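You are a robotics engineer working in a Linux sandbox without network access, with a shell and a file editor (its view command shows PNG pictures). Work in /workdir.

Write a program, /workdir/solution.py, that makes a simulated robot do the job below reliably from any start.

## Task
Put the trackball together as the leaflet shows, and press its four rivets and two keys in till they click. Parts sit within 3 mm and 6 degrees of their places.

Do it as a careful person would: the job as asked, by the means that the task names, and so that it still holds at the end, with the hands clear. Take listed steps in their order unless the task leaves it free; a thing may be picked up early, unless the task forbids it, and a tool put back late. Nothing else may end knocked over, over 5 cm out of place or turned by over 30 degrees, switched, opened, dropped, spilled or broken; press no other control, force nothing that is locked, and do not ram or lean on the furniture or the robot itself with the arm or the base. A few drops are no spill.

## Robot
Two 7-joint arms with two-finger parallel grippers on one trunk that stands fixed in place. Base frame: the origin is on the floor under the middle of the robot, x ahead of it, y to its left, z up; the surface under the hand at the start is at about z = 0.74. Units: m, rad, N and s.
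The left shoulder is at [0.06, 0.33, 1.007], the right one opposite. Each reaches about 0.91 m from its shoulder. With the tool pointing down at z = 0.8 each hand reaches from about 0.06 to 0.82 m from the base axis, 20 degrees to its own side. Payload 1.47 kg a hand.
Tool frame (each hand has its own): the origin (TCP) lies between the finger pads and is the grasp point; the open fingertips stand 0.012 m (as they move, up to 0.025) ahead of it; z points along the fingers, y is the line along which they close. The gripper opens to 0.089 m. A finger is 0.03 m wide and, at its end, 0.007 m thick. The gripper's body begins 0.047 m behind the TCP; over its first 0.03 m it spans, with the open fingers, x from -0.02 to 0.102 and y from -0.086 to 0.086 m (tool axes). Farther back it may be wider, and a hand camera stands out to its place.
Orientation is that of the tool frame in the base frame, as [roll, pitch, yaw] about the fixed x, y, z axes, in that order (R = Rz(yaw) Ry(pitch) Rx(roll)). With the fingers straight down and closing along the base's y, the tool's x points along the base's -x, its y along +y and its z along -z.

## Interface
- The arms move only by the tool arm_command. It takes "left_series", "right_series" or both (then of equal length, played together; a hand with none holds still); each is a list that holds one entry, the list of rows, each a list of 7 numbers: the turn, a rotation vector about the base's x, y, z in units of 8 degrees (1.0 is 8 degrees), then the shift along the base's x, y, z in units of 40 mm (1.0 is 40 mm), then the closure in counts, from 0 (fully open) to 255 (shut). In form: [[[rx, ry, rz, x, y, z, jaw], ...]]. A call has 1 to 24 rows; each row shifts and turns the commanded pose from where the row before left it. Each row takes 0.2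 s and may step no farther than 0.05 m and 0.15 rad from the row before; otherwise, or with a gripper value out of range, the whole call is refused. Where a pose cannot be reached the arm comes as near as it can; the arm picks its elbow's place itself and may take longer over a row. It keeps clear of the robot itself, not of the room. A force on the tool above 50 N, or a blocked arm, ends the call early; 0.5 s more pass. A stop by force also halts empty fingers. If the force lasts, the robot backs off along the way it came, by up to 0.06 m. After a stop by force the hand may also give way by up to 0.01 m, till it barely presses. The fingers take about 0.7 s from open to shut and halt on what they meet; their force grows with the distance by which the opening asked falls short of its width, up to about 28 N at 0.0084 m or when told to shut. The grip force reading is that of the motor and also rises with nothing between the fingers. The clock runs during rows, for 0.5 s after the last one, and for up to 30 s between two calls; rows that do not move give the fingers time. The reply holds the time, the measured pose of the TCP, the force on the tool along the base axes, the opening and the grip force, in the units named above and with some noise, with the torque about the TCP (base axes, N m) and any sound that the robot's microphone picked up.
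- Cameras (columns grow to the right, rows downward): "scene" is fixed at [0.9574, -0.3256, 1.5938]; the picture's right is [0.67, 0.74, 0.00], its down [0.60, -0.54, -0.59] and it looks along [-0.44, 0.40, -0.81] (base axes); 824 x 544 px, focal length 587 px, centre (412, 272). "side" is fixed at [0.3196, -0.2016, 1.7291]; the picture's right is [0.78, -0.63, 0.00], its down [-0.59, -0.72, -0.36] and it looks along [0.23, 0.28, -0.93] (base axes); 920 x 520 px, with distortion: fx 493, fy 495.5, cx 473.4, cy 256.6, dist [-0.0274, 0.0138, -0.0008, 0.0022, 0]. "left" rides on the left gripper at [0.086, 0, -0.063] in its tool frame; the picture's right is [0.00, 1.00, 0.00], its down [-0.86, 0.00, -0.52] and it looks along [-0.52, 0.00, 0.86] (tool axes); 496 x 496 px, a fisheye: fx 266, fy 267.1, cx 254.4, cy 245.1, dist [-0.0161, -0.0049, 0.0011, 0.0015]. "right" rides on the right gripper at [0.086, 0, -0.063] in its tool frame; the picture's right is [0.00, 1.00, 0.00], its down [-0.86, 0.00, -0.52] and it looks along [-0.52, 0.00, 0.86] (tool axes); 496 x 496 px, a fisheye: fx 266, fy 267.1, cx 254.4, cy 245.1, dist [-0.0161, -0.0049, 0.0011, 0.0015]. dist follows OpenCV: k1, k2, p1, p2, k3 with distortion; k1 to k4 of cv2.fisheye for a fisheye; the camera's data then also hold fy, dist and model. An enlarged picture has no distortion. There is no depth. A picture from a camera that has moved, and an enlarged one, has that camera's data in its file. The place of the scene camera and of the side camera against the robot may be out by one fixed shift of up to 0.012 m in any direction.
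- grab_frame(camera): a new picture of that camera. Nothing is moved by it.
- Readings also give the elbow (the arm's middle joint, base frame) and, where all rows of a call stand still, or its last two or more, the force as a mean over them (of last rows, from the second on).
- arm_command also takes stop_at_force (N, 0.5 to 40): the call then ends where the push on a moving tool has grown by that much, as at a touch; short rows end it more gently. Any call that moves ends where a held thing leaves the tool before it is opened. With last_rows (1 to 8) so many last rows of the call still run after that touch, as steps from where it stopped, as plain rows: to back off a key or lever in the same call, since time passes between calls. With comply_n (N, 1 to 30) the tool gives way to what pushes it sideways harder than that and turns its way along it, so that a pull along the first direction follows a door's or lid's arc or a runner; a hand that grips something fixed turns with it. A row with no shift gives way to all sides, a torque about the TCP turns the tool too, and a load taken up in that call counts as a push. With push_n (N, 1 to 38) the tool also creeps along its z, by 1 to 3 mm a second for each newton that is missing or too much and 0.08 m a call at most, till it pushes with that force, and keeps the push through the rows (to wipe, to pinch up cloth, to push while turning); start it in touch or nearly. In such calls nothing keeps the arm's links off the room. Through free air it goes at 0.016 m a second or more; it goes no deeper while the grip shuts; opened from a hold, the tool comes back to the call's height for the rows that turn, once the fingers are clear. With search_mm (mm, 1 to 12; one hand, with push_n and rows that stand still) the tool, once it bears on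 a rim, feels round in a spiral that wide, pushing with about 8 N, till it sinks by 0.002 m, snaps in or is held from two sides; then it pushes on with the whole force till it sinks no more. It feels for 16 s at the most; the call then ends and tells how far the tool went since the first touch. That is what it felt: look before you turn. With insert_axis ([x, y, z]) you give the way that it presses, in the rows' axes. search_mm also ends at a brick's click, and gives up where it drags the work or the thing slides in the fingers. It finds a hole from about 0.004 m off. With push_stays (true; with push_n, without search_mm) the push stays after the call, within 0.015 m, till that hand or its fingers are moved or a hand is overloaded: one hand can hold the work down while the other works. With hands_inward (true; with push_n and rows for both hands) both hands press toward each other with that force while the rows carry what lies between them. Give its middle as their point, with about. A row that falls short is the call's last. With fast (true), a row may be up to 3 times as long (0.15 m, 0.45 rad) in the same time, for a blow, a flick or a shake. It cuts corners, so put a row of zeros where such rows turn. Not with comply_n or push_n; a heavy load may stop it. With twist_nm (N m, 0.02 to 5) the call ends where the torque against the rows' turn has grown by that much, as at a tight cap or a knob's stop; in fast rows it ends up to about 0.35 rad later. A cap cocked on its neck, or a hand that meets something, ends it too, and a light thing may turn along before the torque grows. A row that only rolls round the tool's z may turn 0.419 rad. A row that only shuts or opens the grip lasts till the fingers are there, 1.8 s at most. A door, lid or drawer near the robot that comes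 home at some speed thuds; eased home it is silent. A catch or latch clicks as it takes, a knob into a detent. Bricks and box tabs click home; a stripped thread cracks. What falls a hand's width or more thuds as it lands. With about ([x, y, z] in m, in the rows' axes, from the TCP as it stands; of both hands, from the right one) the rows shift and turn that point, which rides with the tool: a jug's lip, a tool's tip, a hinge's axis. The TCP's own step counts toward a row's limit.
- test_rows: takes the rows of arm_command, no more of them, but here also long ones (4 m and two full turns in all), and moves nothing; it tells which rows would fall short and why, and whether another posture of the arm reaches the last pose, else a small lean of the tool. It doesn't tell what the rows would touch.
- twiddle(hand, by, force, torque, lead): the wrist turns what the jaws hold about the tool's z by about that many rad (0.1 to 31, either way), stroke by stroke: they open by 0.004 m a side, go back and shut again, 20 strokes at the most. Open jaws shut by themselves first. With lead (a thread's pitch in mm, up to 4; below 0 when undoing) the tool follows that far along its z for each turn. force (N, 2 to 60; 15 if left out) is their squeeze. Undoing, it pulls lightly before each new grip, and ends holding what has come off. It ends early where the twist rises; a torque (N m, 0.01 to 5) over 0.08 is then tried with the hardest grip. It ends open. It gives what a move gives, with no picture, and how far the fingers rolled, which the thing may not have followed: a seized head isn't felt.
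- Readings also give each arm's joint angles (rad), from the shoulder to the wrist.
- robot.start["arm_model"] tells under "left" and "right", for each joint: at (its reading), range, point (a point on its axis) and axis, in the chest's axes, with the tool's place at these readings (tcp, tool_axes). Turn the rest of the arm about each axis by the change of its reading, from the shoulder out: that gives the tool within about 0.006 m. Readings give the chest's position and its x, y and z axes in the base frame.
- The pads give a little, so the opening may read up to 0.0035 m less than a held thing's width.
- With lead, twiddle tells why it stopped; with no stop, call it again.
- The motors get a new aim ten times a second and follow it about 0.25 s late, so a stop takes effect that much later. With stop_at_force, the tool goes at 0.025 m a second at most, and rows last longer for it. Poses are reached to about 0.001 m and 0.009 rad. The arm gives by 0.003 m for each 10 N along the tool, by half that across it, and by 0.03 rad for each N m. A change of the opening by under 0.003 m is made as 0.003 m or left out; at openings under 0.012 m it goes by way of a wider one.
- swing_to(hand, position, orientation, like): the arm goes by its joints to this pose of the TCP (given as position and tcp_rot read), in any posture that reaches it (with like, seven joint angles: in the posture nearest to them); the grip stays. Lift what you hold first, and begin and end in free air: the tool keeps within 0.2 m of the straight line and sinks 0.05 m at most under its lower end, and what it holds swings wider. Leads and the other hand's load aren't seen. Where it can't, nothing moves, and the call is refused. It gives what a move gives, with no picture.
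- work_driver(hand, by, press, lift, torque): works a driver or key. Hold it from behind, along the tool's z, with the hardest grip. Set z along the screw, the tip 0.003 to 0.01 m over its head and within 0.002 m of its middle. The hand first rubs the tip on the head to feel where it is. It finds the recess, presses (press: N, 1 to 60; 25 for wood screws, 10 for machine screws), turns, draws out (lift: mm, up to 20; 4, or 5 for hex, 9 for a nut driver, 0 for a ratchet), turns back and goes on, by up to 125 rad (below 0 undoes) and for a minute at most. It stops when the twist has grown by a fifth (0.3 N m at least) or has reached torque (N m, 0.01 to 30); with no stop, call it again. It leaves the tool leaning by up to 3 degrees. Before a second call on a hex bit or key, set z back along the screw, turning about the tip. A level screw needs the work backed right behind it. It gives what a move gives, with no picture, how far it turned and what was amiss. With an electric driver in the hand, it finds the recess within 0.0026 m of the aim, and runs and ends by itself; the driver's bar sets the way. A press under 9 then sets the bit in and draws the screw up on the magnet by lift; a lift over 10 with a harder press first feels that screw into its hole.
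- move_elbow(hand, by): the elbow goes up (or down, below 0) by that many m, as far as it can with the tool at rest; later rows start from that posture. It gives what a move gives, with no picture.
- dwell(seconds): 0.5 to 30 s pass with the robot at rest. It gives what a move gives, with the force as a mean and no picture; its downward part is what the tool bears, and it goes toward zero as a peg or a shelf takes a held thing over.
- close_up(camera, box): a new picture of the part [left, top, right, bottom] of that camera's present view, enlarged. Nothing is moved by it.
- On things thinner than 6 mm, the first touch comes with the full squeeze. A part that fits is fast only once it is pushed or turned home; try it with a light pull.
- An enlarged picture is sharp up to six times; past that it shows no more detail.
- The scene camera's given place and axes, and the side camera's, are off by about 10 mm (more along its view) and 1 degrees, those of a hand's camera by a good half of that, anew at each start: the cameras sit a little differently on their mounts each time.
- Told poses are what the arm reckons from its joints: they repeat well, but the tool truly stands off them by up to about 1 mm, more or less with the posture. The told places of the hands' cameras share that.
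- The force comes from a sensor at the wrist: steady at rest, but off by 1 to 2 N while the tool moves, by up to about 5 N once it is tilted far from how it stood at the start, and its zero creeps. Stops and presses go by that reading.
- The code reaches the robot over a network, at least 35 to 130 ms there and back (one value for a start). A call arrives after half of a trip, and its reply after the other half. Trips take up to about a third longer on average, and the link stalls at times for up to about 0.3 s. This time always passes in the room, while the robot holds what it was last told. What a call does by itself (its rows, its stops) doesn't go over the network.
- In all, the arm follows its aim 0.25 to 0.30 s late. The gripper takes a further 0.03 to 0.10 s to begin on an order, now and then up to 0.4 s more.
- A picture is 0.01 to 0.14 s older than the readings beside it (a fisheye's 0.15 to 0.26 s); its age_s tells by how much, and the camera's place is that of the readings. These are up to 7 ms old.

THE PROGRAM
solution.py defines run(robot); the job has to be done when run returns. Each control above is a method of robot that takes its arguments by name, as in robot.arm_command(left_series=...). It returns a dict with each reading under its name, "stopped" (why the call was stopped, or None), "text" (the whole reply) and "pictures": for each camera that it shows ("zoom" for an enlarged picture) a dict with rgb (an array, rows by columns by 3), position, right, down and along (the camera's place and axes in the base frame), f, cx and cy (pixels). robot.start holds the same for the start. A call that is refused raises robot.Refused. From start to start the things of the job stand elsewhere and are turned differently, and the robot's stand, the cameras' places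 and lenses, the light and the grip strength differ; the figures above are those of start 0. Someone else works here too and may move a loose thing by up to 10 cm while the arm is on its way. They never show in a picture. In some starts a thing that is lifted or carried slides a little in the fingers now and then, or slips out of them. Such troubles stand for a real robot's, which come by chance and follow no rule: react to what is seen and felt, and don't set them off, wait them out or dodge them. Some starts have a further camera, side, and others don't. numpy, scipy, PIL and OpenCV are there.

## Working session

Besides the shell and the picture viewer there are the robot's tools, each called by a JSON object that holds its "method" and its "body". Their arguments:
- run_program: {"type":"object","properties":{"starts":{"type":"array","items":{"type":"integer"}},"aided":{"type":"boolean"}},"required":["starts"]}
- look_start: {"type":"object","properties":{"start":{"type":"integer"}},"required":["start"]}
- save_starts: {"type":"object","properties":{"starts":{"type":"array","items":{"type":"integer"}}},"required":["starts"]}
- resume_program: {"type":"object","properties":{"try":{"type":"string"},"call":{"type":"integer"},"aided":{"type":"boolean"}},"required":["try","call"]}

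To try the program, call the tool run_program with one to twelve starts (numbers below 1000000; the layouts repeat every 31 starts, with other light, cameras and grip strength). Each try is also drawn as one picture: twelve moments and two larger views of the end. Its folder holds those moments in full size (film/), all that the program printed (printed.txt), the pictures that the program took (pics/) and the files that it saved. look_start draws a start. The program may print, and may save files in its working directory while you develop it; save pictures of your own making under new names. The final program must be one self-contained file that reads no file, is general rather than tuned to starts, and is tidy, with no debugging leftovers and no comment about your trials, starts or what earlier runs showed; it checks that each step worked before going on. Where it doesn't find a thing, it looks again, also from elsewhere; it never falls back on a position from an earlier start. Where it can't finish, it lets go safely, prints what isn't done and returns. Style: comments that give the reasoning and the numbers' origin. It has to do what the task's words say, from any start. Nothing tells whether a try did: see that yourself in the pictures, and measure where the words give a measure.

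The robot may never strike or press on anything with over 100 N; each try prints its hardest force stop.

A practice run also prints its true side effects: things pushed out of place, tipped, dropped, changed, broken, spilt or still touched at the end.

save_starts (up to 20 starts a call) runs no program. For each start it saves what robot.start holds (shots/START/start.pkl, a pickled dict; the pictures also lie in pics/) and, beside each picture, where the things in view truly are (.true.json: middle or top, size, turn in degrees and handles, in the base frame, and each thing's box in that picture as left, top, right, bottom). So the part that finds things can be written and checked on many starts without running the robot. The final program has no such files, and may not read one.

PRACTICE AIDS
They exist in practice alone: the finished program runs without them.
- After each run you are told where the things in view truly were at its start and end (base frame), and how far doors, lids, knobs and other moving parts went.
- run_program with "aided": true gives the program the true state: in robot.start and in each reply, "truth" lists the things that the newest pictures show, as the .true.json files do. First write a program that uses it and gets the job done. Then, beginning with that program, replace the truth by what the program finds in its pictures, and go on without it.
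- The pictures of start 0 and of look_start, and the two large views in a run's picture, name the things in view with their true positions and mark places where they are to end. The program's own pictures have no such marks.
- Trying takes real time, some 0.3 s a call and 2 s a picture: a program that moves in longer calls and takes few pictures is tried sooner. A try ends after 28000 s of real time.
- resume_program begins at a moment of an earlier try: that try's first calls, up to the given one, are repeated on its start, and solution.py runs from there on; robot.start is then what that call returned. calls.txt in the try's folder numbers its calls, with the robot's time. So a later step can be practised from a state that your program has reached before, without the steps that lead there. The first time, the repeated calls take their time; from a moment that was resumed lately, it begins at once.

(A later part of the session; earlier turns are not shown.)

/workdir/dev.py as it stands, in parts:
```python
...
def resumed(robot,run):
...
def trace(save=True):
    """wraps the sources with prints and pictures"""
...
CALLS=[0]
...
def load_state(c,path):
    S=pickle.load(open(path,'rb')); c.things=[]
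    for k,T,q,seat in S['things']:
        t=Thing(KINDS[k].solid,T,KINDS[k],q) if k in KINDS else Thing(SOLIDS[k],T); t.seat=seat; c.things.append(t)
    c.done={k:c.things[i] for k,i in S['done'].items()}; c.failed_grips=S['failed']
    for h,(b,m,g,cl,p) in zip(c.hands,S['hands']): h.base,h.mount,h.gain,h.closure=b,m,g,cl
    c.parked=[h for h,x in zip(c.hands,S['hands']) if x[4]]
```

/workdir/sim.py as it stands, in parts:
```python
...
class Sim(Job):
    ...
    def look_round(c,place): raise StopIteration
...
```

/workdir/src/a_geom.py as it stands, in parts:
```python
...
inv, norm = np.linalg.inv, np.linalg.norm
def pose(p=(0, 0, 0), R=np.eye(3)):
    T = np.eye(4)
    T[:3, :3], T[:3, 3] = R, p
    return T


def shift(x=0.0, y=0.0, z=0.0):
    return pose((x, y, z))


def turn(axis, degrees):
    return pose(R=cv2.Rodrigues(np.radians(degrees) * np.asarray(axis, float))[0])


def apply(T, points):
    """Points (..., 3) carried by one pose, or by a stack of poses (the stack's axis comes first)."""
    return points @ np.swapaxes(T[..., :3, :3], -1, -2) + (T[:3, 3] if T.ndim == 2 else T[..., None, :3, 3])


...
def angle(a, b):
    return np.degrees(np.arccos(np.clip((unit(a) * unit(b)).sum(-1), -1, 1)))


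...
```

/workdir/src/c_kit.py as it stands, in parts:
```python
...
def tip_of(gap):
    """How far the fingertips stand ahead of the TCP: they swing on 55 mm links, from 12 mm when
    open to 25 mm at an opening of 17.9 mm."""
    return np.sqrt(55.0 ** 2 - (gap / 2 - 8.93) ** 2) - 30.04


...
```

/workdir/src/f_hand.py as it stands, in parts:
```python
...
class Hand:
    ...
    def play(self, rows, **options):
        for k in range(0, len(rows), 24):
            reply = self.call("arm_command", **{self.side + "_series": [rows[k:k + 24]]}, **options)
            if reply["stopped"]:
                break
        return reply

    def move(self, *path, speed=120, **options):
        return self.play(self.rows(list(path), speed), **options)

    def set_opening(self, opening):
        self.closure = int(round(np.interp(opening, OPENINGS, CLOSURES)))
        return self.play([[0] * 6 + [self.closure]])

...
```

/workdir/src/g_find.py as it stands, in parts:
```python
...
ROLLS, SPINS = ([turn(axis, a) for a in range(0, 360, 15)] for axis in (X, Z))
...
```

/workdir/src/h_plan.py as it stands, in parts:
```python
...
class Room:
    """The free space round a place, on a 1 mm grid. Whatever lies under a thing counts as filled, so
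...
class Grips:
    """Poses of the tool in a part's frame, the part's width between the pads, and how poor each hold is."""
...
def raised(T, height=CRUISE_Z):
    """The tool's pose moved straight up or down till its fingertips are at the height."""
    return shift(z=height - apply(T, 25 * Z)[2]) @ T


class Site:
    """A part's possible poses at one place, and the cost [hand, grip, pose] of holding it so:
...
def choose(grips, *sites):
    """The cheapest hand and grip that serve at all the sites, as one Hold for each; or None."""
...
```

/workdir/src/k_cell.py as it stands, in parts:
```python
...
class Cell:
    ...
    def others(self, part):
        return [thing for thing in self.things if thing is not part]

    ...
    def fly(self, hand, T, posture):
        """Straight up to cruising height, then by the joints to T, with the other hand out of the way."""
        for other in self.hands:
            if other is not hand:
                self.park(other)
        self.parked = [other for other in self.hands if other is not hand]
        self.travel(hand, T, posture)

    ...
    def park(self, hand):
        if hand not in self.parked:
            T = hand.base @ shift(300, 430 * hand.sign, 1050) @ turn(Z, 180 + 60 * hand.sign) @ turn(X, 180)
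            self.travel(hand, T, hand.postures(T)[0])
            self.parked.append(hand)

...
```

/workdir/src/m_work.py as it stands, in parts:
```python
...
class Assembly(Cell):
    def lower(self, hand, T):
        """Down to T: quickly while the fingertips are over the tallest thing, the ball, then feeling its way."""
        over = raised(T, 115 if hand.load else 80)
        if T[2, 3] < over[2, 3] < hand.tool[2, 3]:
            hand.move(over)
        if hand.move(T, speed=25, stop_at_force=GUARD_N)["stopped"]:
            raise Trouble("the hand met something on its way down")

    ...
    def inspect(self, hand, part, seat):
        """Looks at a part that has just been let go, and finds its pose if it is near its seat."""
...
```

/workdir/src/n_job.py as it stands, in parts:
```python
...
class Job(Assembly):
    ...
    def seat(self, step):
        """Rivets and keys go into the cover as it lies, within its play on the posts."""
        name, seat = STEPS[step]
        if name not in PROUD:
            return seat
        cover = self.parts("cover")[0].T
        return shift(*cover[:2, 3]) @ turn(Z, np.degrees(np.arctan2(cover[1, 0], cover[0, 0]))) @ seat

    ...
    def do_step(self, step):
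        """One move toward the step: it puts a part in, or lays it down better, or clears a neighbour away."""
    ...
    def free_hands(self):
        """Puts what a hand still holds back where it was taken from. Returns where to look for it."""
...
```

```bash
cd /workdir; cat src/k_cell.py src/m_work.py src/n_job.py
```

```text
# ----------------------------------------------------------------------------------------------
# The cell: both hands, what is known to lie where, and the ways to get about and look.
# ----------------------------------------------------------------------------------------------

TABLE_MIDDLE, TABLE_HALF = np.array([-15.0, 0, 5]), (260, 500)      # where loose parts may lie


def firmness(shift_mm, turn_degrees):
    """A prior's weight for these expected errors along and about the axes. In a fit, each of some
    hundred edge points weighs 1 per mm squared, and together they are good to about 0.05 mm."""
    return np.diag(0.4 / np.r_[np.broadcast_to(shift_mm, 3), np.radians(np.broadcast_to(turn_degrees, 3))]) ** 2


class Cell:
    def __init__(self, robot):
        readings = dict(robot.start)
        self.hands = [Hand(robot, side, readings) for side in ("left", "right")]
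        self.things, self.parked = [], []

    def parts(self, name):
        return [thing for thing in self.things if thing.kind is KINDS[name]]

    def others(self, part):
        return [thing for thing in self.things if thing is not part]

    def clear_way(self, hand, start, end):
        """Whether the hand, with what it holds, stays 20 mm off everything as the joints go from start to end."""
        tools = hand.base @ hand.arm.forward(np.linspace(start, end, 25))[0]
        balls = np.vstack([body_balls(np.array([hand.gap]))[0], [(0, 0, 10, 25 + hand.gap / 2)]])
        if hand.load:
            balls = np.vstack([balls, np.pad(apply(inv(hand.grip), hand.load.solid.hull), ((0, 0), (0, 1)))])
        return (distance_to(self.others(hand.load), apply(tools, balls[:, :3]), 100) - balls[:, 3]).min() > 20

    def fly(self, hand, T, posture):
        """Straight up to cruising height, then by the joints to T, with the other hand out of the way."""
        for other in self.hands:
            if other is not hand:
                self.park(other)
        self.parked = [other for other in self.hands if other is not hand]
        self.travel(hand, T, posture)

    def travel(self, hand, T, posture):
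        if self.things and raised(hand.tool)[2, 3] > hand.tool[2, 3] + 5:
            hand.move(raised(hand.tool))
        stops = [posture]
        if not self.clear_way(hand, hand.joints, posture):
            # The way leads over a posture with the arm drawn in and the tool high above the table.
            middle = (hand.joints + posture) / 2
            stops.insert(0, np.r_[middle[0], -0.1, 0, 1.8, 0, 1.4, middle[6]])
        for stop in stops:
            hand.swing(stop, T if stop is posture else None)

    def park(self, hand):
        if hand not in self.parked:
            T = hand.base @ shift(300, 430 * hand.sign, 1050) @ turn(Z, 180 + 60 * hand.sign) @ turn(X, 180)
            self.travel(hand, T, hand.postures(T)[0])
            self.parked.append(hand)

    def view_from(self, hand, eye, aim, heading, points, tile):
        """A view of the points with the camera at the eye, or as near to it as the arm reaches."""
        toward = unit(apply(hand.base, hand.arm.shoulder) - eye) * (1, 1, 0)
        for back, aside in itertools.product(range(0, 400, 25), (0, 25)):
            T = viewpoint(eye + back * toward, aim, heading + aside)
            postures = hand.postures(T) if hand.spare_reach(T) > 15 else []
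            if len(postures):
                self.fly(hand, T, postures[0])
                hand.settle(0.8)
                return hand.look(points, tile)
        raise Trouble(f"the {hand.side} camera cannot be brought to look there")

    def find_housing(self):
        """Sets up the kit's frame. Until then that is the base's, in which the board's top is at 750."""
        hand = self.hands[0]
        turns = np.array([shift(z=750) @ turn(Z, a) for a in range(0, 360, 4)])
        for x, y in ((640, 0), (640, 200), (640, -200), (480, 0)):
            view = self.view_from(hand, np.array([x - 170, y / 2 + 80, 1140]), (x, y, 750), 215, square((x, y, 750), 200), 0.95)
            T = search(HOUSING, turns, [view], np.array([x, y, 768.0]), 170, 1.5, tinted=False)[0][0]
            T = fit(HOUSING, T, [view], (6, 4, 3, 2, 1.5))
            if support(HOUSING, T, view, 1.0)[0] > 0.55:
                for hand in self.hands:
                    hand.base = inv(pose(T[:3, 3]) @ turn(Z, np.degrees(np.arctan2(T[1, 0], T[0, 0]))))
                self.things = [Thing(solid, np.eye(4)) for solid in (HOUSING, BOARD, FIXTURES)]
                return
        raise Trouble("the housing was not found")

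    def panorama(self, hand):
        """Views of the hand's half of the table, the housing included, from four sides."""
        side, views = np.array([1, hand.sign, 1]), []
        area = side * [(x, y, 0) for x in (-235, 225) for y in (-90, 440)]
        for eye, aim, heading in (((-240, 170, 360), (-60, 170, 0), 155), ((-70, 380, 350), (-20, 150, 0), 80),
                                  ((60, 190, 390), (-20, 160, 0), 5), ((-60, -30, 350), (-20, 110, 0), -40)):
            views.append(self.view_from(hand, side * eye, side * aim, hand.sign * heading, area, 0.75))
        return views

    def calibrate(self, hand, views):
        """Finds how the hand's camera truly sits and where this arm has the housing, from the housing's
        look in the views, and corrects the views."""
        seen = []
        for view in views:
            turns = np.array([turn(Z, a) for a in (-2, 0, 2)])
            T = search(HOUSING, turns, [view], 18 * Z, 30, 1.0, tinted=False)[0][0]
            T = fit(HOUSING, T, [view], (5, 4, 3, 2, 1.5, 1, 0.7, 0.7))
            if support(HOUSING, T, view, 0.5)[0] > 0.5:
                seen.append((view.told, inv(view.T) @ T))
        if len(seen) < 3:
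            raise Trouble(f"the {hand.side} camera could not be calibrated")

        def misfit(x):
            # A view places the housing to 0.3 mm and 0.002 rad; the board is level; the mount is off by some 6 mm.
            base, mount = nudge(hand.base, x[:6]), nudge(np.eye(4), x[6:])
            gaps = [gap_between(np.eye(4), base @ told @ mount @ housing) for told, housing in seen]
            return np.r_[np.ravel(gaps / np.repeat([0.3, 0.002], 3)), x[3:5] / 0.002, x[6:] / np.repeat([6, 0.012], 3)]

        x = least_squares(misfit, np.zeros(12), x_scale="jac").x
        before, hand.base, hand.mount = hand.base, nudge(hand.base, x[:6]), nudge(np.eye(4), x[6:])
        for view in views:
            view.T = hand.base @ view.told @ hand.mount
            view.screens = [(solid, hand.base @ inv(before) @ T) for solid, T in view.screens]

    def survey(self):
        """Calibrates both hands and finds everything on the table."""
        self.find_housing()
        views = []
        for hand in self.hands:
            own = self.panorama(hand)
            self.calibrate(hand, own)
            hand.gain = np.median([balance(view) for view in own], 0)
            views += own
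        self.things += find_furnishings(views)
        self.take_stock(views, TABLE_MIDDLE, TABLE_HALF)

    def take_stock(self, views, centre, half):
        """Forgets the loose parts that the views do not show where they were, and looks for all that are missing."""
        for part in [thing for thing in self.things if thing.kind and thing.seat is None]:
            screens = screens_of(self.others(part))
            showing = [view for view in views if view.shows(square(part.middle, 8), screens).all()]
            if showing and match(part.solid, part.T, showing, screens) < 0.75 * part.quality:
                self.things.remove(part)
        for kind in KINDS.values():
            if len(self.parts(kind.name)) < kind.count:
                self.things += find(kind, kind.count - len(self.parts(kind.name)), views, self.things, centre, half)

    def look_round(self, place):
        """Takes stock of what lies within 130 mm of the place, and of the whole table if a part is still missing."""
        place = place * (1, 1, 0) + 5 * Z
        hand = min(self.hands, key=lambda hand: norm(apply(hand.base, hand.arm.shoulder) - place))
        views = [self.view_from(hand, place + turn(Z, heading)[:3, :3] @ (120, 0, 290), place, heading, square(place, 130), 2)
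                 for heading in hand.sign * np.array([140, 50, -40, -130])]
        self.take_stock(views, place, (130, 130))
        if any(len(self.parts(kind.name)) < kind.count for kind in KINDS.values()):
            self.take_stock([view for hand in self.hands for view in self.panorama(hand)], TABLE_MIDDLE, TABLE_HALF)


# ----------------------------------------------------------------------------------------------
# The work: taking a part, laying it down another way, putting it in, checking it and pressing it home.
# ----------------------------------------------------------------------------------------------

HOVER = 38.0                                      # over its seat, every part clears all that is in the housing
GUARD_N, TOUCH_N = 6.0, 4.0                       # well above the 1 to 2 N by which a moving tool's reading errs
PROUD = {"rivet": [0, 2.5, 5], "key": [0, 2.5, 5]}
FINE = (2.5, 2, 1.5, 1, 0.7, 0.5)


class Assembly(Cell):
    def lower(self, hand, T):
        """Down to T: quickly while the fingertips are over the tallest thing, the ball, then feeling its way."""
        over = raised(T, 115 if hand.load else 80)
        if T[2, 3] < over[2, 3] < hand.tool[2, 3]:
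            hand.move(over)
        if hand.move(T, speed=25, stop_at_force=GUARD_N)["stopped"]:
            raise Trouble("the hand met something on its way down")

    def take(self, part, hold):
        """Looks at the part from close by, and picks it up if it still lies there."""
        hand, back = hold.hand, hold.tool @ shift(z=-BACK_OFF)
        self.fly(hand, raised(back), hold.posture)
        hand.set_opening(hold.width + PLAY)
        self.lower(hand, back)
        hand.settle()
        view, screens = hand.look(apply(part.T, part.solid.hull), 1.0), screens_of(self.others(part))
        T = fit(part.solid, part.T, [view], FINE[:5], screens, (part.T, firmness(0.5, 1.5)))
        off = norm(apply(T, part.solid.hull) - apply(part.T, part.solid.hull), axis=1).max()
        if off > 3 or match(part.solid, T, [view], screens) < 0.7 * part.quality:
            self.things.remove(part)
            raise Trouble(f"the {part.kind.name} is not where it was")
        self.lower(hand, T @ inv(part.T) @ hold.tool)
        hand.set_opening(0)
        hand.load, hand.grip, hand.width = part, inv(T @ inv(part.T) @ hold.pose) @ hand.tool, hold.width
        self.check_load(hand)
        hand.move(shift(z=20) @ hand.tool, speed=50)
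        hand.move(raised(hand.tool))
        self.check_load(hand)

    def check_load(self, hand, roughly=False):
        """The opening may read 3.5 mm under the width of what is held."""
        if hand.gap < 1.2 or not (roughly or hand.width - 4 < hand.gap < hand.width + 3):
            raise Trouble(f"the {hand.load.kind.name} is not rightly in the fingers")

    def measure_grip(self, hand, view):
        """Finds the part between the pads. These square it up, but it may have slid or swivelled on them."""
        solid, tool = hand.load.solid, hand.tool
        expected, axes = tool @ inv(hand.grip), np.kron(np.eye(2), tool[:3, :3])
        aside = unit(np.cross(tool[:3, 1], expected[:3, 3] - view.eye))
        results = []
        for slide, swivel in itertools.product((0, -3, 3, -6, 6, -9, 9), (0, -12, 12)):
            pivot = tool @ shift(z=tip_of(hand.gap) - 4)
            T = pose(slide * aside) @ pivot @ turn(Y, swivel) @ inv(pivot) @ expected
            T = fit(solid, T, [view], FINE, (), (T, axes @ firmness(0.7 + abs(slide) / 3, (0.5, 5, 0.5)) @ axes.T))
            results.append((match(solid, T, [view], ()) - 0.004 * abs(slide) - 0.002 * abs(swivel), T))
        quality, T = max(results, key=lambda result: result[0])
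        if quality < PLAUSIBLE:
            raise Trouble(f"the {hand.load.kind.name} cannot be made out in the fingers")
        hand.grip = inv(T) @ tool

    def register(self, view, base, screens):
        """The shift that brings the housing or cover to where this view shows it. It cancels what the
        arm and its camera are off by in this posture."""
        prior = firmness(0.7, 0.05) if base.solid is HOUSING else firmness((1.5, 1.5, 0.5), (0.1, 0.1, 0.5))
        return fit(base.solid, base.T, [view], FINE, screens, (base.T, prior)) @ inv(base.T)

    def base_for(self, part):
        """What the part goes into, and the things that stand on that."""
        base = self.parts("cover")[0] if part.kind.name in ("rivet", "key") else self.things[0]
        return base, solids(thing for thing in self.others(part) if thing.seat is not None and thing.T[2, 3] > base.T[2, 3] + 20)

    def let_go(self, hand, away):
        """Opens the jaws just enough, and draws back by the step `away`."""
        hand.load.T = hand.tool @ inv(hand.grip)
        hand.set_opening(max(hand.width, hand.gap) + PLAY)
        hand.load = None
        hand.move(pose(away) @ hand.tool, speed=40)

    def lay_down(self, hold):
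        """Lets the part go once it, or a finger, touches down."""
        hand, part = hold.hand, hold.hand.load
        self.fly(hand, raised(hold.tool), hold.posture)
        self.check_load(hand, roughly=True)
        self.lower(hand, shift(z=20) @ hold.tool)
        hand.move(shift(z=-0.7) @ hold.tool, speed=15, stop_at_force=TOUCH_N)
        self.let_go(hand, -30 * hand.tool[:3, 2])
        part.T = hold.pose

    def put_in(self, hold, seat):
        """Sets the held part into its seat and lets it go; returns the height over the seat at which it did."""
        hand, part = hold.hand, hold.hand.load
        base, screens = self.base_for(part)
        for _ in range(3):
            self.fly(hand, raised(hold.tool), hold.posture)
            self.check_load(hand)
            self.lower(hand, shift(z=HOVER + seat[2, 3] - hold.pose[2, 3]) @ hold.tool)
            hand.settle()
            view = hand.look(np.vstack([apply(hand.tool @ inv(hand.grip), part.solid.hull), square(seat[:3, 3], 30)]), 1.0)
            self.measure_grip(hand, view)
            if hold.room.clearance(np.array([hold.pose @ hand.grip]), np.array([hand.width + PLAY]))[0] > 0.3:
                break
            grips = Grips([(hand.grip, hand.width, 0)])
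            holds = choose(grips, seat_site([hand], hold.room, grips, part.kind, seat))
            if not holds:
                raise Trouble(f"the {part.kind.name} sits so in the fingers that it cannot be put in")
            hold = holds[0]
        frame = self.register(view, base, screens + [(part.solid, hand.tool @ inv(hand.grip))])
        target = frame @ hold.pose @ hand.grip
        hand.move(shift(z=hand.tool[2, 3] - target[2, 3] - 4) @ target, speed=25)
        hand.move(target, speed=15, stop_at_force=TOUCH_N)
        if hand.tool[2, 3] > target[2, 3] + 1.5:
            # It bears on the rim of its seat, whose play is no more than the arm's steps of half a millimetre.
            hand.play([[0] * 6 + [hand.closure]] * 2, push_n=8, search_mm=3, insert_axis=(-hand.base[2, :3]).tolist())
        self.check_load(hand)
        self.let_go(hand, 20 * Z)
        return (inv(frame) @ part.T)[2, 3] - seat[2, 3]

    def inspect(self, hand, part, seat):
        """Looks at a part that has just been let go, and finds its pose if it is near its seat."""
        base, screens = self.base_for(part)
        hand.move(shift(z=20) @ hand.tool @ shift(z=-25), speed=80)
        hand.settle()
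        view = hand.look(np.vstack([apply(seat, part.solid.hull), square(seat[:3, 3], 30)]), 1.0)
        view.T = inv(self.register(view, base, screens + [(part.solid, seat)])) @ view.T
        screens = screens + solids([base]) * (part.solid is not COVER)
        fits = [fit(part.solid, T, [view], (4, 3) + FINE, screens, (T, firmness(0.7, 4)))
                for T in (shift(z=proud) @ seat for proud in PROUD.get(part.kind.name, [0]))]
        quality, part.T = max(((match(part.solid, T, [view], screens), T) for T in fits), key=lambda result: result[0])
        return quality

    def press(self, part, seat):
        """Presses a rivet or key straight down with the shut fingertips."""
        top = pose(apply(part.T, part.solid.hull[:, 2].max() * Z))
        grips = Grips([(turn(Y, 180 + pitch) @ shift(15 * np.sign(pitch), 0, -tip_of(0.0)), 0.0, abs(pitch) / 10)
                       for pitch in range(-40, 41, 10)])
        down = pose(apply(seat, part.solid.hull[:, 2].max() * Z))
        holds = choose(grips, Site(self.hands, Room(self.others(part), top[:3, 3]), grips, down @ np.array(SPINS), False))
        if not holds:
            raise Trouble(f"the {part.kind.name} cannot be reached to press it")
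        hand, tool = holds[0].hand, top @ inv(down) @ holds[0].tool
        self.fly(hand, raised(tool), holds[0].posture)
        hand.set_opening(0)
        self.lower(hand, shift(z=5) @ tool)
        for force in (3, 5, 5, 5, 5, 5, 5):
            hand.move(shift(z=-12) @ hand.tool, speed=5, stop_at_force=force)
            print('press', (hand.tool @ inv(holds[0].tool))[:3, 3], hand.readings[hand.side + "_ft_force"])
        hand.move(shift(z=25) @ hand.tool, speed=40)


# ----------------------------------------------------------------------------------------------
# The job: the leaflet's steps in their order, each checked, and tried again if it did not work.
# ----------------------------------------------------------------------------------------------

TRIES = 9                                         # for one step, before the job is given up


def off_seat(part, seat):
    """How far the part is from its seat: sideways and upward (mm), and in degrees."""
    step = part.T[:3, 3] - seat[:3, 3]
    if len(part.kind.twins) <= 2:
        return norm(step[:2]), step[2], min(np.degrees(norm(gap_between(part.T @ twin, seat)[3:])) for twin in part.kind.twins)
    axis = 2 if part.solid is RIVET else 0
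    return norm(step[:2]), step[2], angle((part.T @ part.kind.twins)[:, :3, axis], seat[:3, axis]).min()


def sits(part, seat):
    """Whether the part is in its seat by well under the 3 mm and 6 degrees that are allowed. A rivet or
    key that is yet to be pressed stands proud, and may lean in its hole."""
    aside, up, turned = off_seat(part, seat)
    if part.kind.name in PROUD:
        return aside < 2.5 and -2 < up < max(PROUD[part.kind.name]) + 2 and turned < 12
    return aside < 2.2 and abs(up) < 1.8 and (turned < 4.5 or part.solid is BALL)


class Job(Assembly):
    def __init__(self, robot):
        super().__init__(robot)
        self.done, self.failed_grips, self.last_pick = {}, [], None

    def seat(self, step):
        """Rivets and keys go into the cover as it lies, within its play on the posts."""
        name, seat = STEPS[step]
        if name not in PROUD:
            return seat
        cover = self.parts("cover")[0].T
        return shift(*cover[:2, 3]) @ turn(Z, np.degrees(np.arctan2(cover[1, 0], cover[0, 0]))) @ seat

    def grips_for(self, name):
        """The kind's grips, those like one that has failed made dearer."""
        grips = copy.copy(grips_of(name))
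        for failed in [T for kind, T in self.failed_grips if kind == name]:
            grips.cost = grips.cost + 1.5 * np.exp(-norm((grips.T - failed)[:, :3] * (1, 1, 1, 0.1), axis=(1, 2)))
        return grips

    def source(self, part, grips, slant=0):
        return lying_site(self.hands, Room(self.others(part), part.middle), grips, part, slant)

    def pick(self, part, hold):
        self.last_pick = (part, hold)
        self.take(part, hold)

    def do_step(self, step):
        """One move toward the step: it puts a part in, or lays it down better, or clears a neighbour away."""
        name, seat = STEPS[step][0], self.seat(step)
        loose = [part for part in self.parts(name) if part.seat is None]
        if not loose:
            self.last_pick = None
            raise Trouble(f"no {name} is to be seen")
        part = next((part for part in loose if sits(part, seat)), None)
        if part is None:
            grips, plans = self.grips_for(name), []
            for part in loose:
                if not plans or norm(part.middle[:2]) < 130 or norm(plans[-1][0].middle[:2]) < 130:
                    goal = seat_site(self.hands, Room(self.others(part), seat[:3, 3]), grips, part.kind, seat)
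                source = self.source(part, grips)
                plans.append((part, source, goal, choose(grips, source, goal)))
            direct = [(part, holds) for part, _, _, holds in plans if holds]
            if not direct:
                return self.rearrange(plans, grips)
            # A part that lies in the housing or on the cover is in the way of the others.
            part, (here, there) = min(direct, key=lambda plan: plan[1][0].cost + plan[1][1].cost - 20 * (np.abs(plan[0].middle[:2]).max() < 75))
            self.pick(part, here)
            height = self.put_in(there, seat)
            quality = self.inspect(there.hand, part, seat)
            if height > there.pose[2, 3] - seat[2, 3] + 2 or quality < SURE or not sits(part, seat):
                self.things.remove(part)
                raise Trouble(f"the {name} does not seem to sit in its place")
        if name in PROUD:
            self.press(part, seat)
        if name != "cover":
            part.T = seat
        part.seat, self.done[step] = seat, part

    def rearrange(self, plans, grips):
        for slant, (part, source, goal, _) in itertools.product((0, 1, -1), plans):
            source = self.source(part, grips, slant) if slant else source
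            holds = choose(grips, source) and plan_rest(self.hands, grips, part, self.others(part), source, goal)
            if holds:
                self.pick(part, holds[0])
                return self.lay_down(holds[1])
        stuck = plans[0][0]
        neighbours = [(norm(thing.middle - stuck.middle) - thing.kind.size, k) for k, thing in enumerate(self.things)
                      if thing.kind and thing.seat is None and thing is not stuck]
        for part in [self.things[k] for distance, k in sorted(neighbours) if distance < 90]:
            grips = self.grips_for(part.kind.name)
            holds = plan_rest(self.hands, grips, part, self.others(part), self.source(part, grips), None)
            if holds:
                self.pick(part, holds[0])
                return self.lay_down(holds[1])
        self.last_pick = None
        raise Trouble(f"the {stuck.kind.name} cannot be gripped where it lies")

    def free_hands(self):
        """Puts what a hand still holds back where it was taken from. Returns where to look for it."""
        hand = min(self.hands, key=lambda hand: hand.tool[2, 3] - 1000 * bool(hand.load))
        part = hand.load
        if part:
            hold = self.last_pick[1]
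            self.things.remove(part)
            try:
                if hand.gap > 1.2 and norm(hand.tool[:3, 3] - hold.tool[:3, 3]) > 5:
                    self.lay_down(hold)
            except Trouble as trouble:
                print(trouble)
            if hand.load:
                self.let_go(hand, 20 * Z)
        return apply(hand.tool, 20 * Z)

    def assemble(self):
        tries = [0] * len(STEPS)
        while len(self.done) < len(STEPS):
            step = min(set(range(len(STEPS))) - set(self.done))
            tries[step] += 1
            if tries[step] > TRIES:
                return
            try:
                self.do_step(step)
            except Trouble as trouble:
                print(f"step {step + 1}: {trouble}")
                if self.last_pick:
                    self.failed_grips.append((self.last_pick[0].kind.name, self.last_pick[1].grip))
                self.look_round(self.free_hands())
```

```bash
cd /workdir; cat dev.py lib.py sim.py r3.py mk.py build.py show.sh t17.py data.py
```

```text
# development helpers, appended to the sources
import pickle,time
np.set_printoptions(precision=2,suppress=True,linewidth=170)
def pack(v): return dict(rgb=v.rgb,T=v.T,told=v.told,f=v.f,cx=v.middle[0]+.5,cy=v.middle[1]+.5,gain=v.gain,screens=[(2*abs(s.prisms[0].T[1,3])-7,T) for s,T in v.screens[:1]])
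def unpack(d):
    v=View(d,d['T'],d['gain'],[(finger_solid(round(g*2)/2),T) for g,T in d['screens']]); v.told=d['told']; return v
def overlay(v,items,size=None,crop=None):
    im=(255*(v.rgb/255.)**.75).astype('u1'); k=1; o=np.zeros(2)
    if crop is not None:
        u=v.project(crop[0]); r=crop[1]*v.f/norm(crop[0]-v.eye); k=size/(2*r); o=u-r
        im=cv2.warpAffine(im,np.array([[k,0,-o[0]*k],[0,k,-o[1]*k]]),(size,size),flags=cv2.INTER_CUBIC)
    elif size: k=size/im.shape[1]; o=np.full(2,-.5+.5/k); im=cv2.resize(im,None,fx=k,fy=k,interpolation=cv2.INTER_AREA)
    for j,(s,T) in enumerate(items):
        P=apply(T,s.outline(apply(inv(T),v.eye))[0])
        for u in (v.project(P)-o)*k:
            if abs(u).max()<5000: cv2.circle(im,tuple(np.round(u*16).astype(int)),11,[(255,0,255),(0,255,255),(255,60,0)][j%3],-1,cv2.LINE_AA,4)
    return im
def sheet(ims,out,cols):
    ims=list(ims)
    while len(ims)%cols: ims.append(ims[0]*0)
    cv2.imwrite(out,np.vstack([np.hstack(ims[i:i+cols]) for i in range(0,len(ims),cols)])[...,::-1])
def resumed(robot,run):
    D=pickle.load(open(f'/workdir/runs/{run}/log.pkl','rb')); now=dict(robot.start)
    class Rb:
        start=D['start']
        def __getattr__(s,k): return getattr(robot,k)
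    c=Job(Rb()); c.hands[0].readings.update({k:v for k,v in now.items() if k!='pictures'})
    for h,(b,m) in zip(c.hands,D['cal']): h.base,h.mount=b,m
    c.views=[unpack(d) for d in D['views']]
    for v in c.views: balance(v)
    c.things=[Thing(solid,np.eye(4)) for solid in (HOUSING,BOARD,FIXTURES)]+find_furnishings(c.views)
    c.hands[0].gain,c.hands[1].gain=c.views[0].gain,c.views[-1].gain
    return c

IMS=[]
def trace(save=True):
    """wraps the sources with prints and pictures"""
    global fit,match
    play,look,fit0,match0=Hand.play,Hand.look,fit,match
    def play2(h,rows,**o):
        r=play(h,rows,**o); snd=[l for l in r['text'].split('\n') if not l.startswith(('left','right','chest','time_s','stopped'))]
        if r['stopped'] or snd or 'search_mm' in o: print(f"    [{r['time_s']}] {h.side[0]}",o,(r['stopped'] or '')[:75].replace('stopped in ',''),snd,'tip',apply(h.tool,tip_of(h.gap)*Z),'gap',round(h.gap,1))
        return r
    Hand.play=play2
    def wrap(name,after):
        f=getattr(Assembly,name)
        def g(c,*a,**k):
            pre=a[0].grip.copy() if name=='measure_grip' else None
            try: r=f(c,*a,**k)
            except Trouble as e: r=e
            after(c,r,pre,*a)
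            if isinstance(r,Trouble): raise r
            return r
        setattr(Assembly,name,g)
    def shot(v,items):
        im=overlay(v,items,300); im=cv2.copyMakeBorder(im[:300],0,max(300-len(im),0),0,0,0); cv2.putText(im,str(len(IMS)),(3,18),0,.6,(0,255,0),2); IMS.append(im)
        sheet(IMS[(len(IMS)-1)//20*20:],f'steps{(len(IMS)-1)//20}.png',5); return len(IMS)-1
    def look2(h,*a):
        h.last=look(h,*a); return h.last
    Hand.look=look2
    def grip_after(c,r,pre,h,v):
        P=h.tool@inv(h.grip); print('  held',gap_between(inv(pre),inv(h.grip))*[1,1,1,57,57,57],round(match(h.load.solid,P,[v],()),2),'pic',shot(v,[(h.load.solid,P)]))
    wrap('measure_grip',grip_after)
    wrap('register',lambda c,r,pre,v,base,scr: print('  frame',gap_between(base.T,r@base.T)*[1,1,1,57,57,57]))
    wrap('take',lambda c,r,pre,part,hold: print('  took',hold.hand.side,round(hold.width,1),'gap',round(hold.hand.gap,1),'lean',round(angle(hold.tool[:3,2],-Z)),'pic',shot(hold.hand.last,[(part.solid,part.T)]),r or ''))
    wrap('inspect',lambda c,r,pre,h,part,seat,*a: print("  inspect",round(r,2),np.array(off_seat(part,seat)),'pic',shot(h.last,[(part.solid,part.T)])))
    d0=Job.do_step
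    def do_step(c,step):
        print('== step',step,STEPS[step][0],'t',c.hands[0].readings['time_s'],'call',CALLS[0],'cpu',round(time.process_time()),flush=True)
        save_state(c); return d0(c,step)
    Job.do_step=do_step
    call0=Hand.call
    def call(h,*a,**k):
        CALLS[0]+=1; return call0(h,*a,**k)
    Hand.call=call
    wrap('put_in',lambda c,r,pre,hold,seat: print('  let go at',r,'planned',round(hold.pose[2,3]-seat[2,3],1),'lean',round(angle(hold.tool[:3,2],-Z))))
    wrap('lay_down',lambda c,r,pre,hold: print('  laid down',hold.pose[:3,3],r or ''))
    ts=Job.take_stock
    def take_stock(c,views,centre,half):
        before=list(c.things); ts(c,views,centre,half)
        print('  stock: gone',[t.kind.name for t in before if t not in c.things],'new',[(t.kind.name,t.middle.round().tolist(),round(float(t.quality),2),int(angle(t.T[:3,2],Z))) for t in c.things if t not in before],flush=True)
        if len(before)>6: pickle.dump([pack(v) for v in views],open(f'views{CALLS[0]}.pkl','wb'))
    Job.take_stock=take_stock
CALLS=[0]
SOLIDS=[HOUSING,BOARD,FIXTURES,TRAY,LEAFLET]
def save_state(c):
    pickle.dump(dict(things=[(t.kind.name if t.kind else SOLIDS.index(t.solid),t.T,t.quality,t.seat) for t in c.things],done={k:c.things.index(t) for k,t in c.done.items()},
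        hands=[(h.base,h.mount,h.gain,h.closure,h in c.parked) for h in c.hands],failed=c.failed_grips),open(f'state{CALLS[0]}.pkl','wb'))
def load_state(c,path):
    S=pickle.load(open(path,'rb')); c.things=[]
    for k,T,q,seat in S['things']:
        t=Thing(KINDS[k].solid,T,KINDS[k],q) if k in KINDS else Thing(SOLIDS[k],T); t.seat=seat; c.things.append(t)
    c.done={k:c.things[i] for k,i in S['done'].items()}; c.failed_grips=S['failed']
    for h,(b,m,g,cl,p) in zip(c.hands,S['hands']): h.base,h.mount,h.gain,h.closure=b,m,g,cl
    c.parked=[h for h,x in zip(c.hands,S['hands']) if x[4]]
import build,pickle,sys,time
exec(build.source()+open('/workdir/dev.py').read())
class FakeRobot:
    class Refused(Exception): pass
    def __init__(s,n): s.start=pickle.load(open(f'/workdir/shots/{n}/start.pkl','rb'))
def job_at(path,n=1):
    c=Job(FakeRobot(n)); load_state(c,path); return c
exec(open('/workdir/data.py').read())
def job_of(s,views=False):
    D=pickle.load(open(RUNS[s],'rb'))
    class Rb: start=D['start']; Refused=FakeRobot.Refused
    c=Job(Rb())
    for h,(b,m) in zip(c.hands,D['cal']): h.base,h.mount=b,m
    c.things=[Thing(x,np.eye(4)) for x in (HOUSING,BOARD,FIXTURES)]+[Thing(TRAY,shift(117.5,422,-10)),Thing(LEAFLET,shift(200,-40,-10))]
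    c.things+=[Thing(KINDS[k].solid,KINDS[k].squared(T),KINDS[k],.7) for k,T in pickle.load(open(f'/workdir/v/found{s}.pkl','rb'))]
    if views:
        c.views=[unpack(d) for d in D['views']]
        for v in c.views: balance(v)
    return c
# kinematic simulation of the job: planning only
from lib import *
class Sim(Job):
    def take(c,part,hold):
        c.log.append(f'{part.kind.name[:3]}:{hold.hand.side[0]}{hold.width:.0f}/{angle(hold.tool[:3,2],-Z):.0f}'); hold.hand.load=part; c.picks+=1; c.worst=max(c.worst,hold.cost)
    def put_in(c,hold,seat):
        p=hold.hand.load; hold.hand.load=None; p.T=seat; c.log[-1]+=f'>{angle(hold.tool[:3,2],-Z):.0f}'; return 0
    def inspect(c,*a): return 1
    def press(c,*a): pass
    def audit(c,*a): pass
    def lay_down(c,hold):
        p=hold.hand.load; hold.hand.load=None; p.T=hold.pose; c.log[-1]+='>REST'
    def look_round(c,place): raise StopIteration
    def free_hands(c): return None
def simulate(s,seed=None,first=0):
    c=job_of(s); c.__class__=Sim; c.log=[]; c.picks=0; c.worst=0; t0=time.process_time()
    for k,(name,seat) in enumerate(STEPS[:first]):
        p=[p for p in c.parts(name) if p.seat is None][0]; p.T=p.seat=seat; c.done[k]=p
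    try: c.assemble()
    except StopIteration: pass
    ok=len(c.done)==15
    print(s,'OK' if ok else 'FAIL',c.picks,f'{time.process_time()-t0:.0f}s',' '.join(c.log if '-v' in sys.argv else [l for l in c.log if 'REST' in l or l[:3]=='riv']),'' if ok else [(p.kind.name,p.middle.round().tolist(),p.T[:3,2].round(2).tolist()) for p in c.parts(STEPS[min(set(range(15))-set(c.done))][0]) if p.seat is None],flush=True)
    return c
if __name__=='__main__':
    for s in [a for a in sys.argv[2:] if a!='-v']: simulate(int(s),first=int(sys.argv[1]))
def run(robot):
    c=resumed(robot,'016_start1'); s=1; trace(); c.parked=list(c.hands); CALLS[0]=73
    c.things+=[Thing(KINDS[k].solid,KINDS[k].squared(T),KINDS[k],.65) for k,T in pickle.load(open(f'/workdir/v/found{s}.pkl','rb'))]
    c.assemble()
    for h in c.hands: c.park(h)
# python3 mk.py extra.py  -> solution.py = sources + dev helpers + extra
import sys,build
open('/workdir/solution.py','w').write(build.source()+'\n'+open('/workdir/dev.py').read()+'\n'+open(sys.argv[1]).read())
import glob,sys
def source(skip=()): return ''.join(open(f).read() for f in sorted(glob.glob('/workdir/src/*.py')) if not any(k in f for k in skip))
if __name__=='__main__': open('/workdir/solution.py','w').write(source())
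#!/bin/bash
# compact view of a run's prints
grep -v "^  frame" runs/$1/printed.txt | sed "s/the force on the tool changed by as much as w/FORCE/; s/(left hand): //; s/(right hand): //; s/'insert_axis': \[[^]]*\]//; s/'stop_at_force'/F/; s/  */ /g; s/\(\.[0-9][0-9]\)[0-9]*/\1/g" | cut -c1-${2:-170}
from lib import *
ims=[]
for s in map(int,sys.argv[1:]):
    c=job_of(s,True); t0=time.process_time(); out=[]
    for solid,centre in ((TRAY,(100,420,30)),(LEAFLET,(200,-40,0))):
        centre=np.array(centre,float)
        views=[v for v in c.views if v.shows(square(centre,60)).sum()>=2]
        poses=np.array([shift(z=TABLE_Z)@turn(Z,a) for a in range(-16,17,2)])
        P,S=search(solid,poses,views,centre,100,2.5,False)
        T=fit(solid,P[0],views,(8,6,4,3,2),(),(P[0],firmness((20,20,.3),(.1,.1,5))))
        sup=np.array([support(solid,T,v,1.5) for v in views]); out.append((solid,T))
        print(s,len(views),S[0].round(2),T[:3,3].round(1),np.degrees(np.arctan2(T[1,0],T[0,0])).round(1),np.average(sup[:,0],weights=sup[:,1]+1e-9).round(2),end=' | ')
    print(round(time.process_time()-t0,1))
    for k,(o,cen,r) in zip((0,3,1,4),[(0,(117,422,30),130),(0,(117,422,30),130),(1,(200,50,0),220),(1,(200,-100,0),220)]):
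        ims.append(overlay(c.views[k],out,380,(np.array(cen,float),r)))
sheet(ims[:12],'v/m0.png',4)
import glob,re
RUNS={int(re.search(r'start(\d+)',f)[1]):f for f in sorted(glob.glob('/workdir/runs/01[5-6]_start*/log.pkl')+glob.glob('/workdir/runs/02[34]_start*/log.pkl'))}
def load(s):
    D=pickle.load(open(RUNS[s],'rb')); return D,[unpack(d) for d in D['views']]
```

```bash
cd /workdir; ./show.sh 022_start1 200 | tail -70; ls runs/022_start1 | head -50; tail -5 runs/022_start1/calls.txt; cat /tmp/a.txt /tmp/b.txt | awk '{print $1,$2,$3,$4}' | tr '\n' ';'
```

```text
 [1172.1] r {F: 5} row 5 the force on the tool changed by as much as [] tip [-60.69 -63.3 67.56] gap 0.0
press [0.54 0.08 3.21] [-0.1, -0.4, 0.8]
 [1173.7] r {F: 5} row 5 the force on the tool changed by as much as [] tip [-60.69 -63.2 67.56] gap 0.0
press [0.54 0.18 3.21] [-0.1, -0.4, 0.9]
 [1175.2] r {F: 5} row 4 the force on the tool changed by as much as [] tip [-60.69 -63.2 67.56] gap 0.0
press [0.54 0.18 3.21] [-0.2, -0.3, 0.9]
 [1176.8] r {F: 5} row 5 the force on the tool changed by as much as [] tip [-60.69 -63.2 67.56] gap 0.0
press [0.54 0.18 3.21] [-0.1, -0.2, 1.0]
 [1178.4] r {F: 5} row 5 the force on the tool changed by as much as [] tip [-60.69 -63.2 67.56] gap 0.0
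press [0.54 0.18 3.21] [-0.2, -0.3, 0.8]
== step 10 rivet t 1179.8 call 959 cpu 145
 took right 14 gap 13.5 lean 1 pic 37 
 [1224.1] r {F: 4.0} row 7 the force on the tool changed by as much as [] tip [-157.46 -72.84 3.82] gap 13.5
 laid down [-146.24 -61.24 6.94] 
== step 10 rivet t 1226.6 call 977 cpu 159
 took left 14 gap 13.5 lean 0 pic 38 
 laid down [-146.24 43.76 6.94] 
== step 10 rivet t 1274.4 call 995 cpu 173
step 11: the rivet cannot be gripped where it lies
 stock: gone [] new []
== step 10 rivet t 1309.7 call 1009 cpu 187
step 11: the rivet cannot be gripped where it lies
 stock: gone ['key', 'rivet'] new [('rivet', [-145.0, 43.0, 7.0], 0.68, 87)]
 stock: gone [] new [('key', [-116.0, -272.0, 10.0], 0.61, 0)]
== step 10 rivet t 1399.3 call 1089 cpu 220
 took left 14 gap 13.5 lean 67 pic 39 
 held [-1.77 -0.46 -0.89 0. -0.51 -0. ] 0.89 pic 40
 let go at 4.39 planned 5.0 lean 20
 inspect 0.87 [0.76 1.4 0.83] pic 41
 [1462.8] l {F: 3} row 9 FORCE [] tip [-61.45 63.22 66.06] gap 0.0
press [0.12 0.4 1.82] [-0.2, -1.0, 1.1]
 [1464.5] l {F: 5} row 6 FORCE [] tip [-61.45 63.52 66.06] gap 0.0
press [0.11 0.7 1.82] [-0.3, -0.6, 1.3]
 [1466.1] l {F: 5} row 5 FORCE [] tip [-61.35 63.32 66.06] gap 0.0
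press [0.22 0.5 1.82] [0.0, -0.7, 1.3]
 [1467.9] l {F: 5} row 6 FORCE [] tip [-61.45 63.42 66.06] gap 0.0
press [0.11 0.6 1.82] [-0.2, -0.7, 1.4]
 [1469.6] l {F: 5} row 6 FORCE [] tip [-61.35 63.32 66.06] gap 0.0
press [0.22 0.5 1.82] [0.0, -0.6, 1.4]
 [1471.4] l {F: 5} row 6 FORCE [] tip [-61.45 63.42 66.06] gap 0.0
press [0.11 0.6 1.82] [-0.3, -0.5, 1.4]
 [1473.2] l {F: 5} row 6 FORCE [] tip [-61.35 63.32 66.06] gap 0.0
press [0.22 0.5 1.82] [-0.5, -0.6, 1.3]
== step 11 rivet t 1474.6 call 1128 cpu 225
step 12: the rivet cannot be gripped where it lies
 stock: gone [] new []
== step 11 rivet t 1507.4 call 1143 cpu 235
step 12: the rivet cannot be gripped where it lies
 stock: gone [] new []
== step 11 rivet t 1536.5 call 1156 cpu 243
step 12: the rivet cannot be gripped where it lies
 stock: gone [] new []
== step 11 rivet t 1565.9 call 1169 cpu 252
step 12: the rivet cannot be gripped where it lies
 stock: gone [] new []
== step 11 rivet t 1597.0 call 1184 cpu 259
step 12: the rivet cannot be gripped where it lies
 stock: gone [] new []
== step 11 rivet t 1629.0 call 1198 cpu 268
step 12: the rivet cannot be gripped where it lies
 stock: gone [] new []
== step 11 rivet t 1661.0 call 1213 cpu 276
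step 12: the rivet cannot be gripped where it lies
 stock: gone [] new []
== step 11 rivet t 1692.3 call 1227 cpu 286
step 12: the rivet cannot be gripped where it lies
 stock: gone [] new []
== step 11 rivet t 1725.0 call 1242 cpu 294
step 12: the rivet cannot be gripped where it lies
 stock: gone [] new []
calls.txt
film
film.png
pics
printed.txt
solution.py
state1009.pkl
state1089.pkl
state1128.pkl
state1143.pkl
state1156.pkl
state1169.pkl
state1184.pkl
state1198.pkl
state121.pkl
state1213.pkl
state1227.pkl
state1242.pkl
state146.pkl
state170.pkl
state277.pkl
state302.pkl
state331.pkl
state355.pkl
state444.pkl
state533.pkl
state626.pkl
state714.pkl
state73.pkl
state802.pkl
state891.pkl
state918.pkl
state959.pkl
state97.pkl
state977.pkl
state995.pkl
steps0.png
steps1.png
steps2.png
views1009.pkl
views1022.pkl
views1089.pkl
views1143.pkl
views1156.pkl
views1169.pkl
views1184.pkl
views1198.pkl
views1213.pkl
views1227.pkl
views1242.pkl
1253 1751.3 s close_up
1254 1753.8 s swing_to
1255 1755.2 s dwell
1256 1755.3 s close_up
1257 1757.5 s swing_to
30 OK 19 83s;0 OK 17 39s;1 OK 18 53s;2 OK 16 28s;3 OK 18 60s;4 OK 21 59s;5 OK 21 62s;6 OK 18 36s;7 OK 16 32s;8 OK 18 70s;9 OK 19 48s;10 OK 17 37s;11 OK 16 39s;12 OK 19 61s;15 OK 19 78s;16 OK 17 55s;17 OK 20 66s;18 OK 21 76s;19 OK 17 45s;20 OK 17 38s;21 OK 17 49s;22 OK 17 39s;23 OK 20 84s;24 OK 16 35s;25 OK 18 69s;26 OK 18 79s;
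```

```bash
cd /workdir; cat > r4.py <<'E'
def press_test(self, part, seat, mode):
        top = pose(apply(part.T, part.solid.hull[:, 2].max() * Z))
        grips = Grips([(turn(Y, 180 + pitch) @ shift(15 * np.sign(pitch), 0, -tip_of(0.0)), 0.0, abs(pitch) / 10)
                       for pitch in range(-40, 41, 10)])
        down = pose(apply(seat, part.solid.hull[:, 2].max() * Z))
        holds = choose(grips, Site(self.hands, Room(self.others(part), top[:3, 3]), grips, down @ np.array(SPINS), False))
        hand, tool = holds[0].hand, top @ inv(down) @ holds[0].tool
        print('lean',angle(tool[:3,2],-Z))
        self.fly(hand, raised(tool), holds[0].posture)
        hand.set_opening(0)
        self.lower(hand, shift(z=8) @ tool)
        def tell(r): print('press', (hand.tool @ inv(holds[0].tool))[:3, 3], hand.readings[hand.side + "_ft_force"], {k:v for k,v in r.items() if k not in ('pictures','text') and not k.startswith(('left','right','chest'))})
        tell(hand.move(shift(z=-12) @ hand.tool, speed=8, stop_at_force=3))
        for force in (10,16,22,30,38,38):
            if mode==0: r=hand.move(shift(z=-22) @ hand.tool, speed=8, stop_at_force=force)
            else: r=hand.play([[0]*6+[255]]*12, push_n=force, insert_axis=(-hand.base[2, :3]).tolist())
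            tell(r)
        print(r['text'])
        hand.move(shift(z=25) @ hand.tool, speed=40)
        hand.set_opening(30)
        q=self.inspect(hand,part,seat)
def run(robot):
    c=resumed(robot,'016_start1'); trace(); load_state(c,'/workdir/runs/022_start1/state1128.pkl'); CALLS[0]=1128
    for k in (10,9): press_test(c,c.done[k],c.seat(k),k-9)
    modes=[1,0]
    Assembly.press=lambda s,p,seat: press_test(s,p,seat,modes.pop())
    for step in (13,14):
        for _ in range(3):
            if step not in c.done:
                try: c.do_step(step)
                except Trouble as t: print(t); c.look_round(c.free_hands())
    for h in c.hands: c.park(h)
E
python3 mk.py r4.py
```

```text
(no output)
```

{"method": "resume_program", "body": {"try": "022_start1", "call": 1128}}

```text
start 1: the program ran to its end; ended at 2124 s after 501 calls; force stops 0; side effects: tb rivet0 on the floor; picture: runs/025_start1/film.png
truly, at the start (base frame, m): encoder roller middle [0.475, 0.231, 0.76], turned 77.0 degrees; encoder roller middle [0.773, 0.248, 0.75], turned 98.0 degrees; idler roller middle [0.557, 0.091, 0.758], turned -6.0 degrees; optical sensor middle [0.733, 0.032, 0.766], turned 12.0 degrees; optical sensor middle [0.738, -0.046, 0.766], turned -91.0 degrees; click switch middle [0.722, -0.007, 0.76], turned -18.0 degrees; click switch middle [0.551, 0.299, 0.76], turned -150.0 degrees; yellow ball middle [0.499, -0.075, 0.779], turned -82.0 degrees; trackball cover middle [0.667, -0.317, 0.766], turned -56.0 degrees; push rivet middle [0.58, -0.177, 0.757], turned -120.0 degrees; push rivet middle [0.602, -0.124, 0.757], turned -11.0 degrees; push rivet middle [0.509, -0.144, 0.757], turned 113.0 degrees; push rivet middle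 [0.521, -0.359, 0.745], turned 81.0 degrees; click key middle [0.664, -0.146, 0.76], turned -121.0 degrees; click key middle [0.504, -0.282, 0.76], turned 141.0 degrees; trackball housing middle [0.62, -0.01, 0.777], turned -90.0 degrees
truly, at the end (base frame, m): encoder roller middle [0.657, -0.018, 0.774], turned -91.0 degrees; encoder roller middle [0.625, 0.015, 0.774], turned 180.0 degrees; idler roller middle [0.607, -0.034, 0.774], turned -45.0 degrees; optical sensor middle [0.605, 0.032, 0.773], turned 0.0 degrees; optical sensor middle [0.673, -0.038, 0.773], turned -90.0 degrees; click switch middle [0.569, 0.021, 0.783], turned -90.0 degrees; click switch middle [0.569, -0.04, 0.78], turned 91.0 degrees; yellow ball middle [0.628, -0.014, 0.792], turned -129.0 degrees; trackball cover middle [0.672, -0.328, 0.765], turned -50.0 degrees; push rivet middle [0.25, -0.57, 0.007], turned -54.0 degrees; push rivet middle [0.603, -0.123, 0.757], turned 77.0 degrees; push rivet middle [0.511, -0.144, 0.757], turned 37.0 degrees; push rivet middle [0.559, -0.073, 0.804], turned -118.0 degrees; click key middle [0.585, -0.026, 0.79], turned -90.0 degrees; click key middle [0.589, -0.062, 0.77], turned 75.0 degrees
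tool got", 'time_s': 1536.2, 'stopped in row 14 (right hand)': "the force on the tool changed by as much as was asked; the commanded pose now lies on the row's line, as far along as the tool got"}
time_s: 1536.2
left_position: [0.2999, 0.4302, 1.0504]
left_tcp_rot: [-3.14, 0.0, -2.1]
left_ft_force: [0.1, -1.0, 0.2]
left_torque: [0.14, 0.03, -0.02]
left_finger_gap: 0.03
left_grasp_force: 0.1
left_joint angles: [-0.332, -0.766, -0.044, 2.438, -0.03, 1.468, -2.459]
left_elbow: [-0.097, 0.2781, 1.255]
right_position: [0.5599, -0.0736, 0.8399]
right_tcp_rot: [3.136, 0.01, -3.14]
right_ft_force: [-0.9, -0.6, 3.9]
right_torque: [0.06, 0.02, -0.02]
right_finger_gap: 0.0
right_grasp_force: 21.8
right_joint angles: [0.403, 0.442, 0.079, 1.838, -0.044, 0.852, -2.641]
right_elbow: [0.217, -0.258, 1.249]
right joints allow a turn about the tool's z of: [6.283, -0.524]
chest position: [-0.0001, -0.0, 1.0069]
chest axes: [[1.0, 0.0, 0.0001], [0.0, 1.0, 0.0], [-0.0001, 0.0, 1.0]]
stopped in row 14 (right hand): the force on the tool changed by as much as was asked; the commanded pose now lies on the row's line, as far along as the tool got
  frame [ 0.11  1.03 -0.01 -0.   -0.   -0.25]
  inspect 0.81 [ 0.96 -0.13  0.63] pic 1
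== step 13 key t 1541.2 call 1163 cpu 4
  took right 28 gap 28.0 lean 1 pic 2 
  held [-1.3   0.87  2.71  0.1  -1.8  -0.25] 0.61 pic 3
  frame [ 2.15 -0.28 -0.03  0.    0.    0.2 ]
  let go at 5.490865995718174 planned 6.0 lean 0
  frame [ 2.45  0.07 -0.04  0.    0.    0.29]
  inspect 0.31 [1.27 2.33 5.07] pic 4
the key does not seem to sit in its place
  stock: gone [] new [('key', [-204.0, 93.0, 20.0], 0.49, 50)]
== step 13 key t 1595.3 call 1200 cpu 18
  took right 28 gap 28.0 lean 1 pic 5 
  held [-1.73 -0.36  1.68  0.22 -0.05 -0.01] 0.67 pic 6
  frame [ 1.88 -1.04  0.04  0.    0.01  0.25]
  let go at 6.059191565630265 planned 6.0 lean 0
  frame [ 1.49 -0.22 -0.02 -0.    0.    0.02]
  inspect 0.27 [0.85 4.82 8.37] pic 7
the key does not seem to sit in its place
  stock: gone [] new []
  stock: gone ['key'] new []
== step 13 key t 1720.3 call 1304 cpu 54
no key is to be seen
  stock: gone [] new []
  stock: gone [] new []
== step 14 key t 1820.0 call 1385 cpu 85
no key is to be seen
  stock: gone [] new []
  stock: gone [] new []
== step 14 key t 1917.0 call 1466 cpu 111
no key is to be seen
  stock: gone [] new []
  stock: gone [] new []
== step 14 key t 2011.9 call 1547 cpu 136
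no key is to be seen
  stock: gone [] new []
  stock: gone [] new []
```

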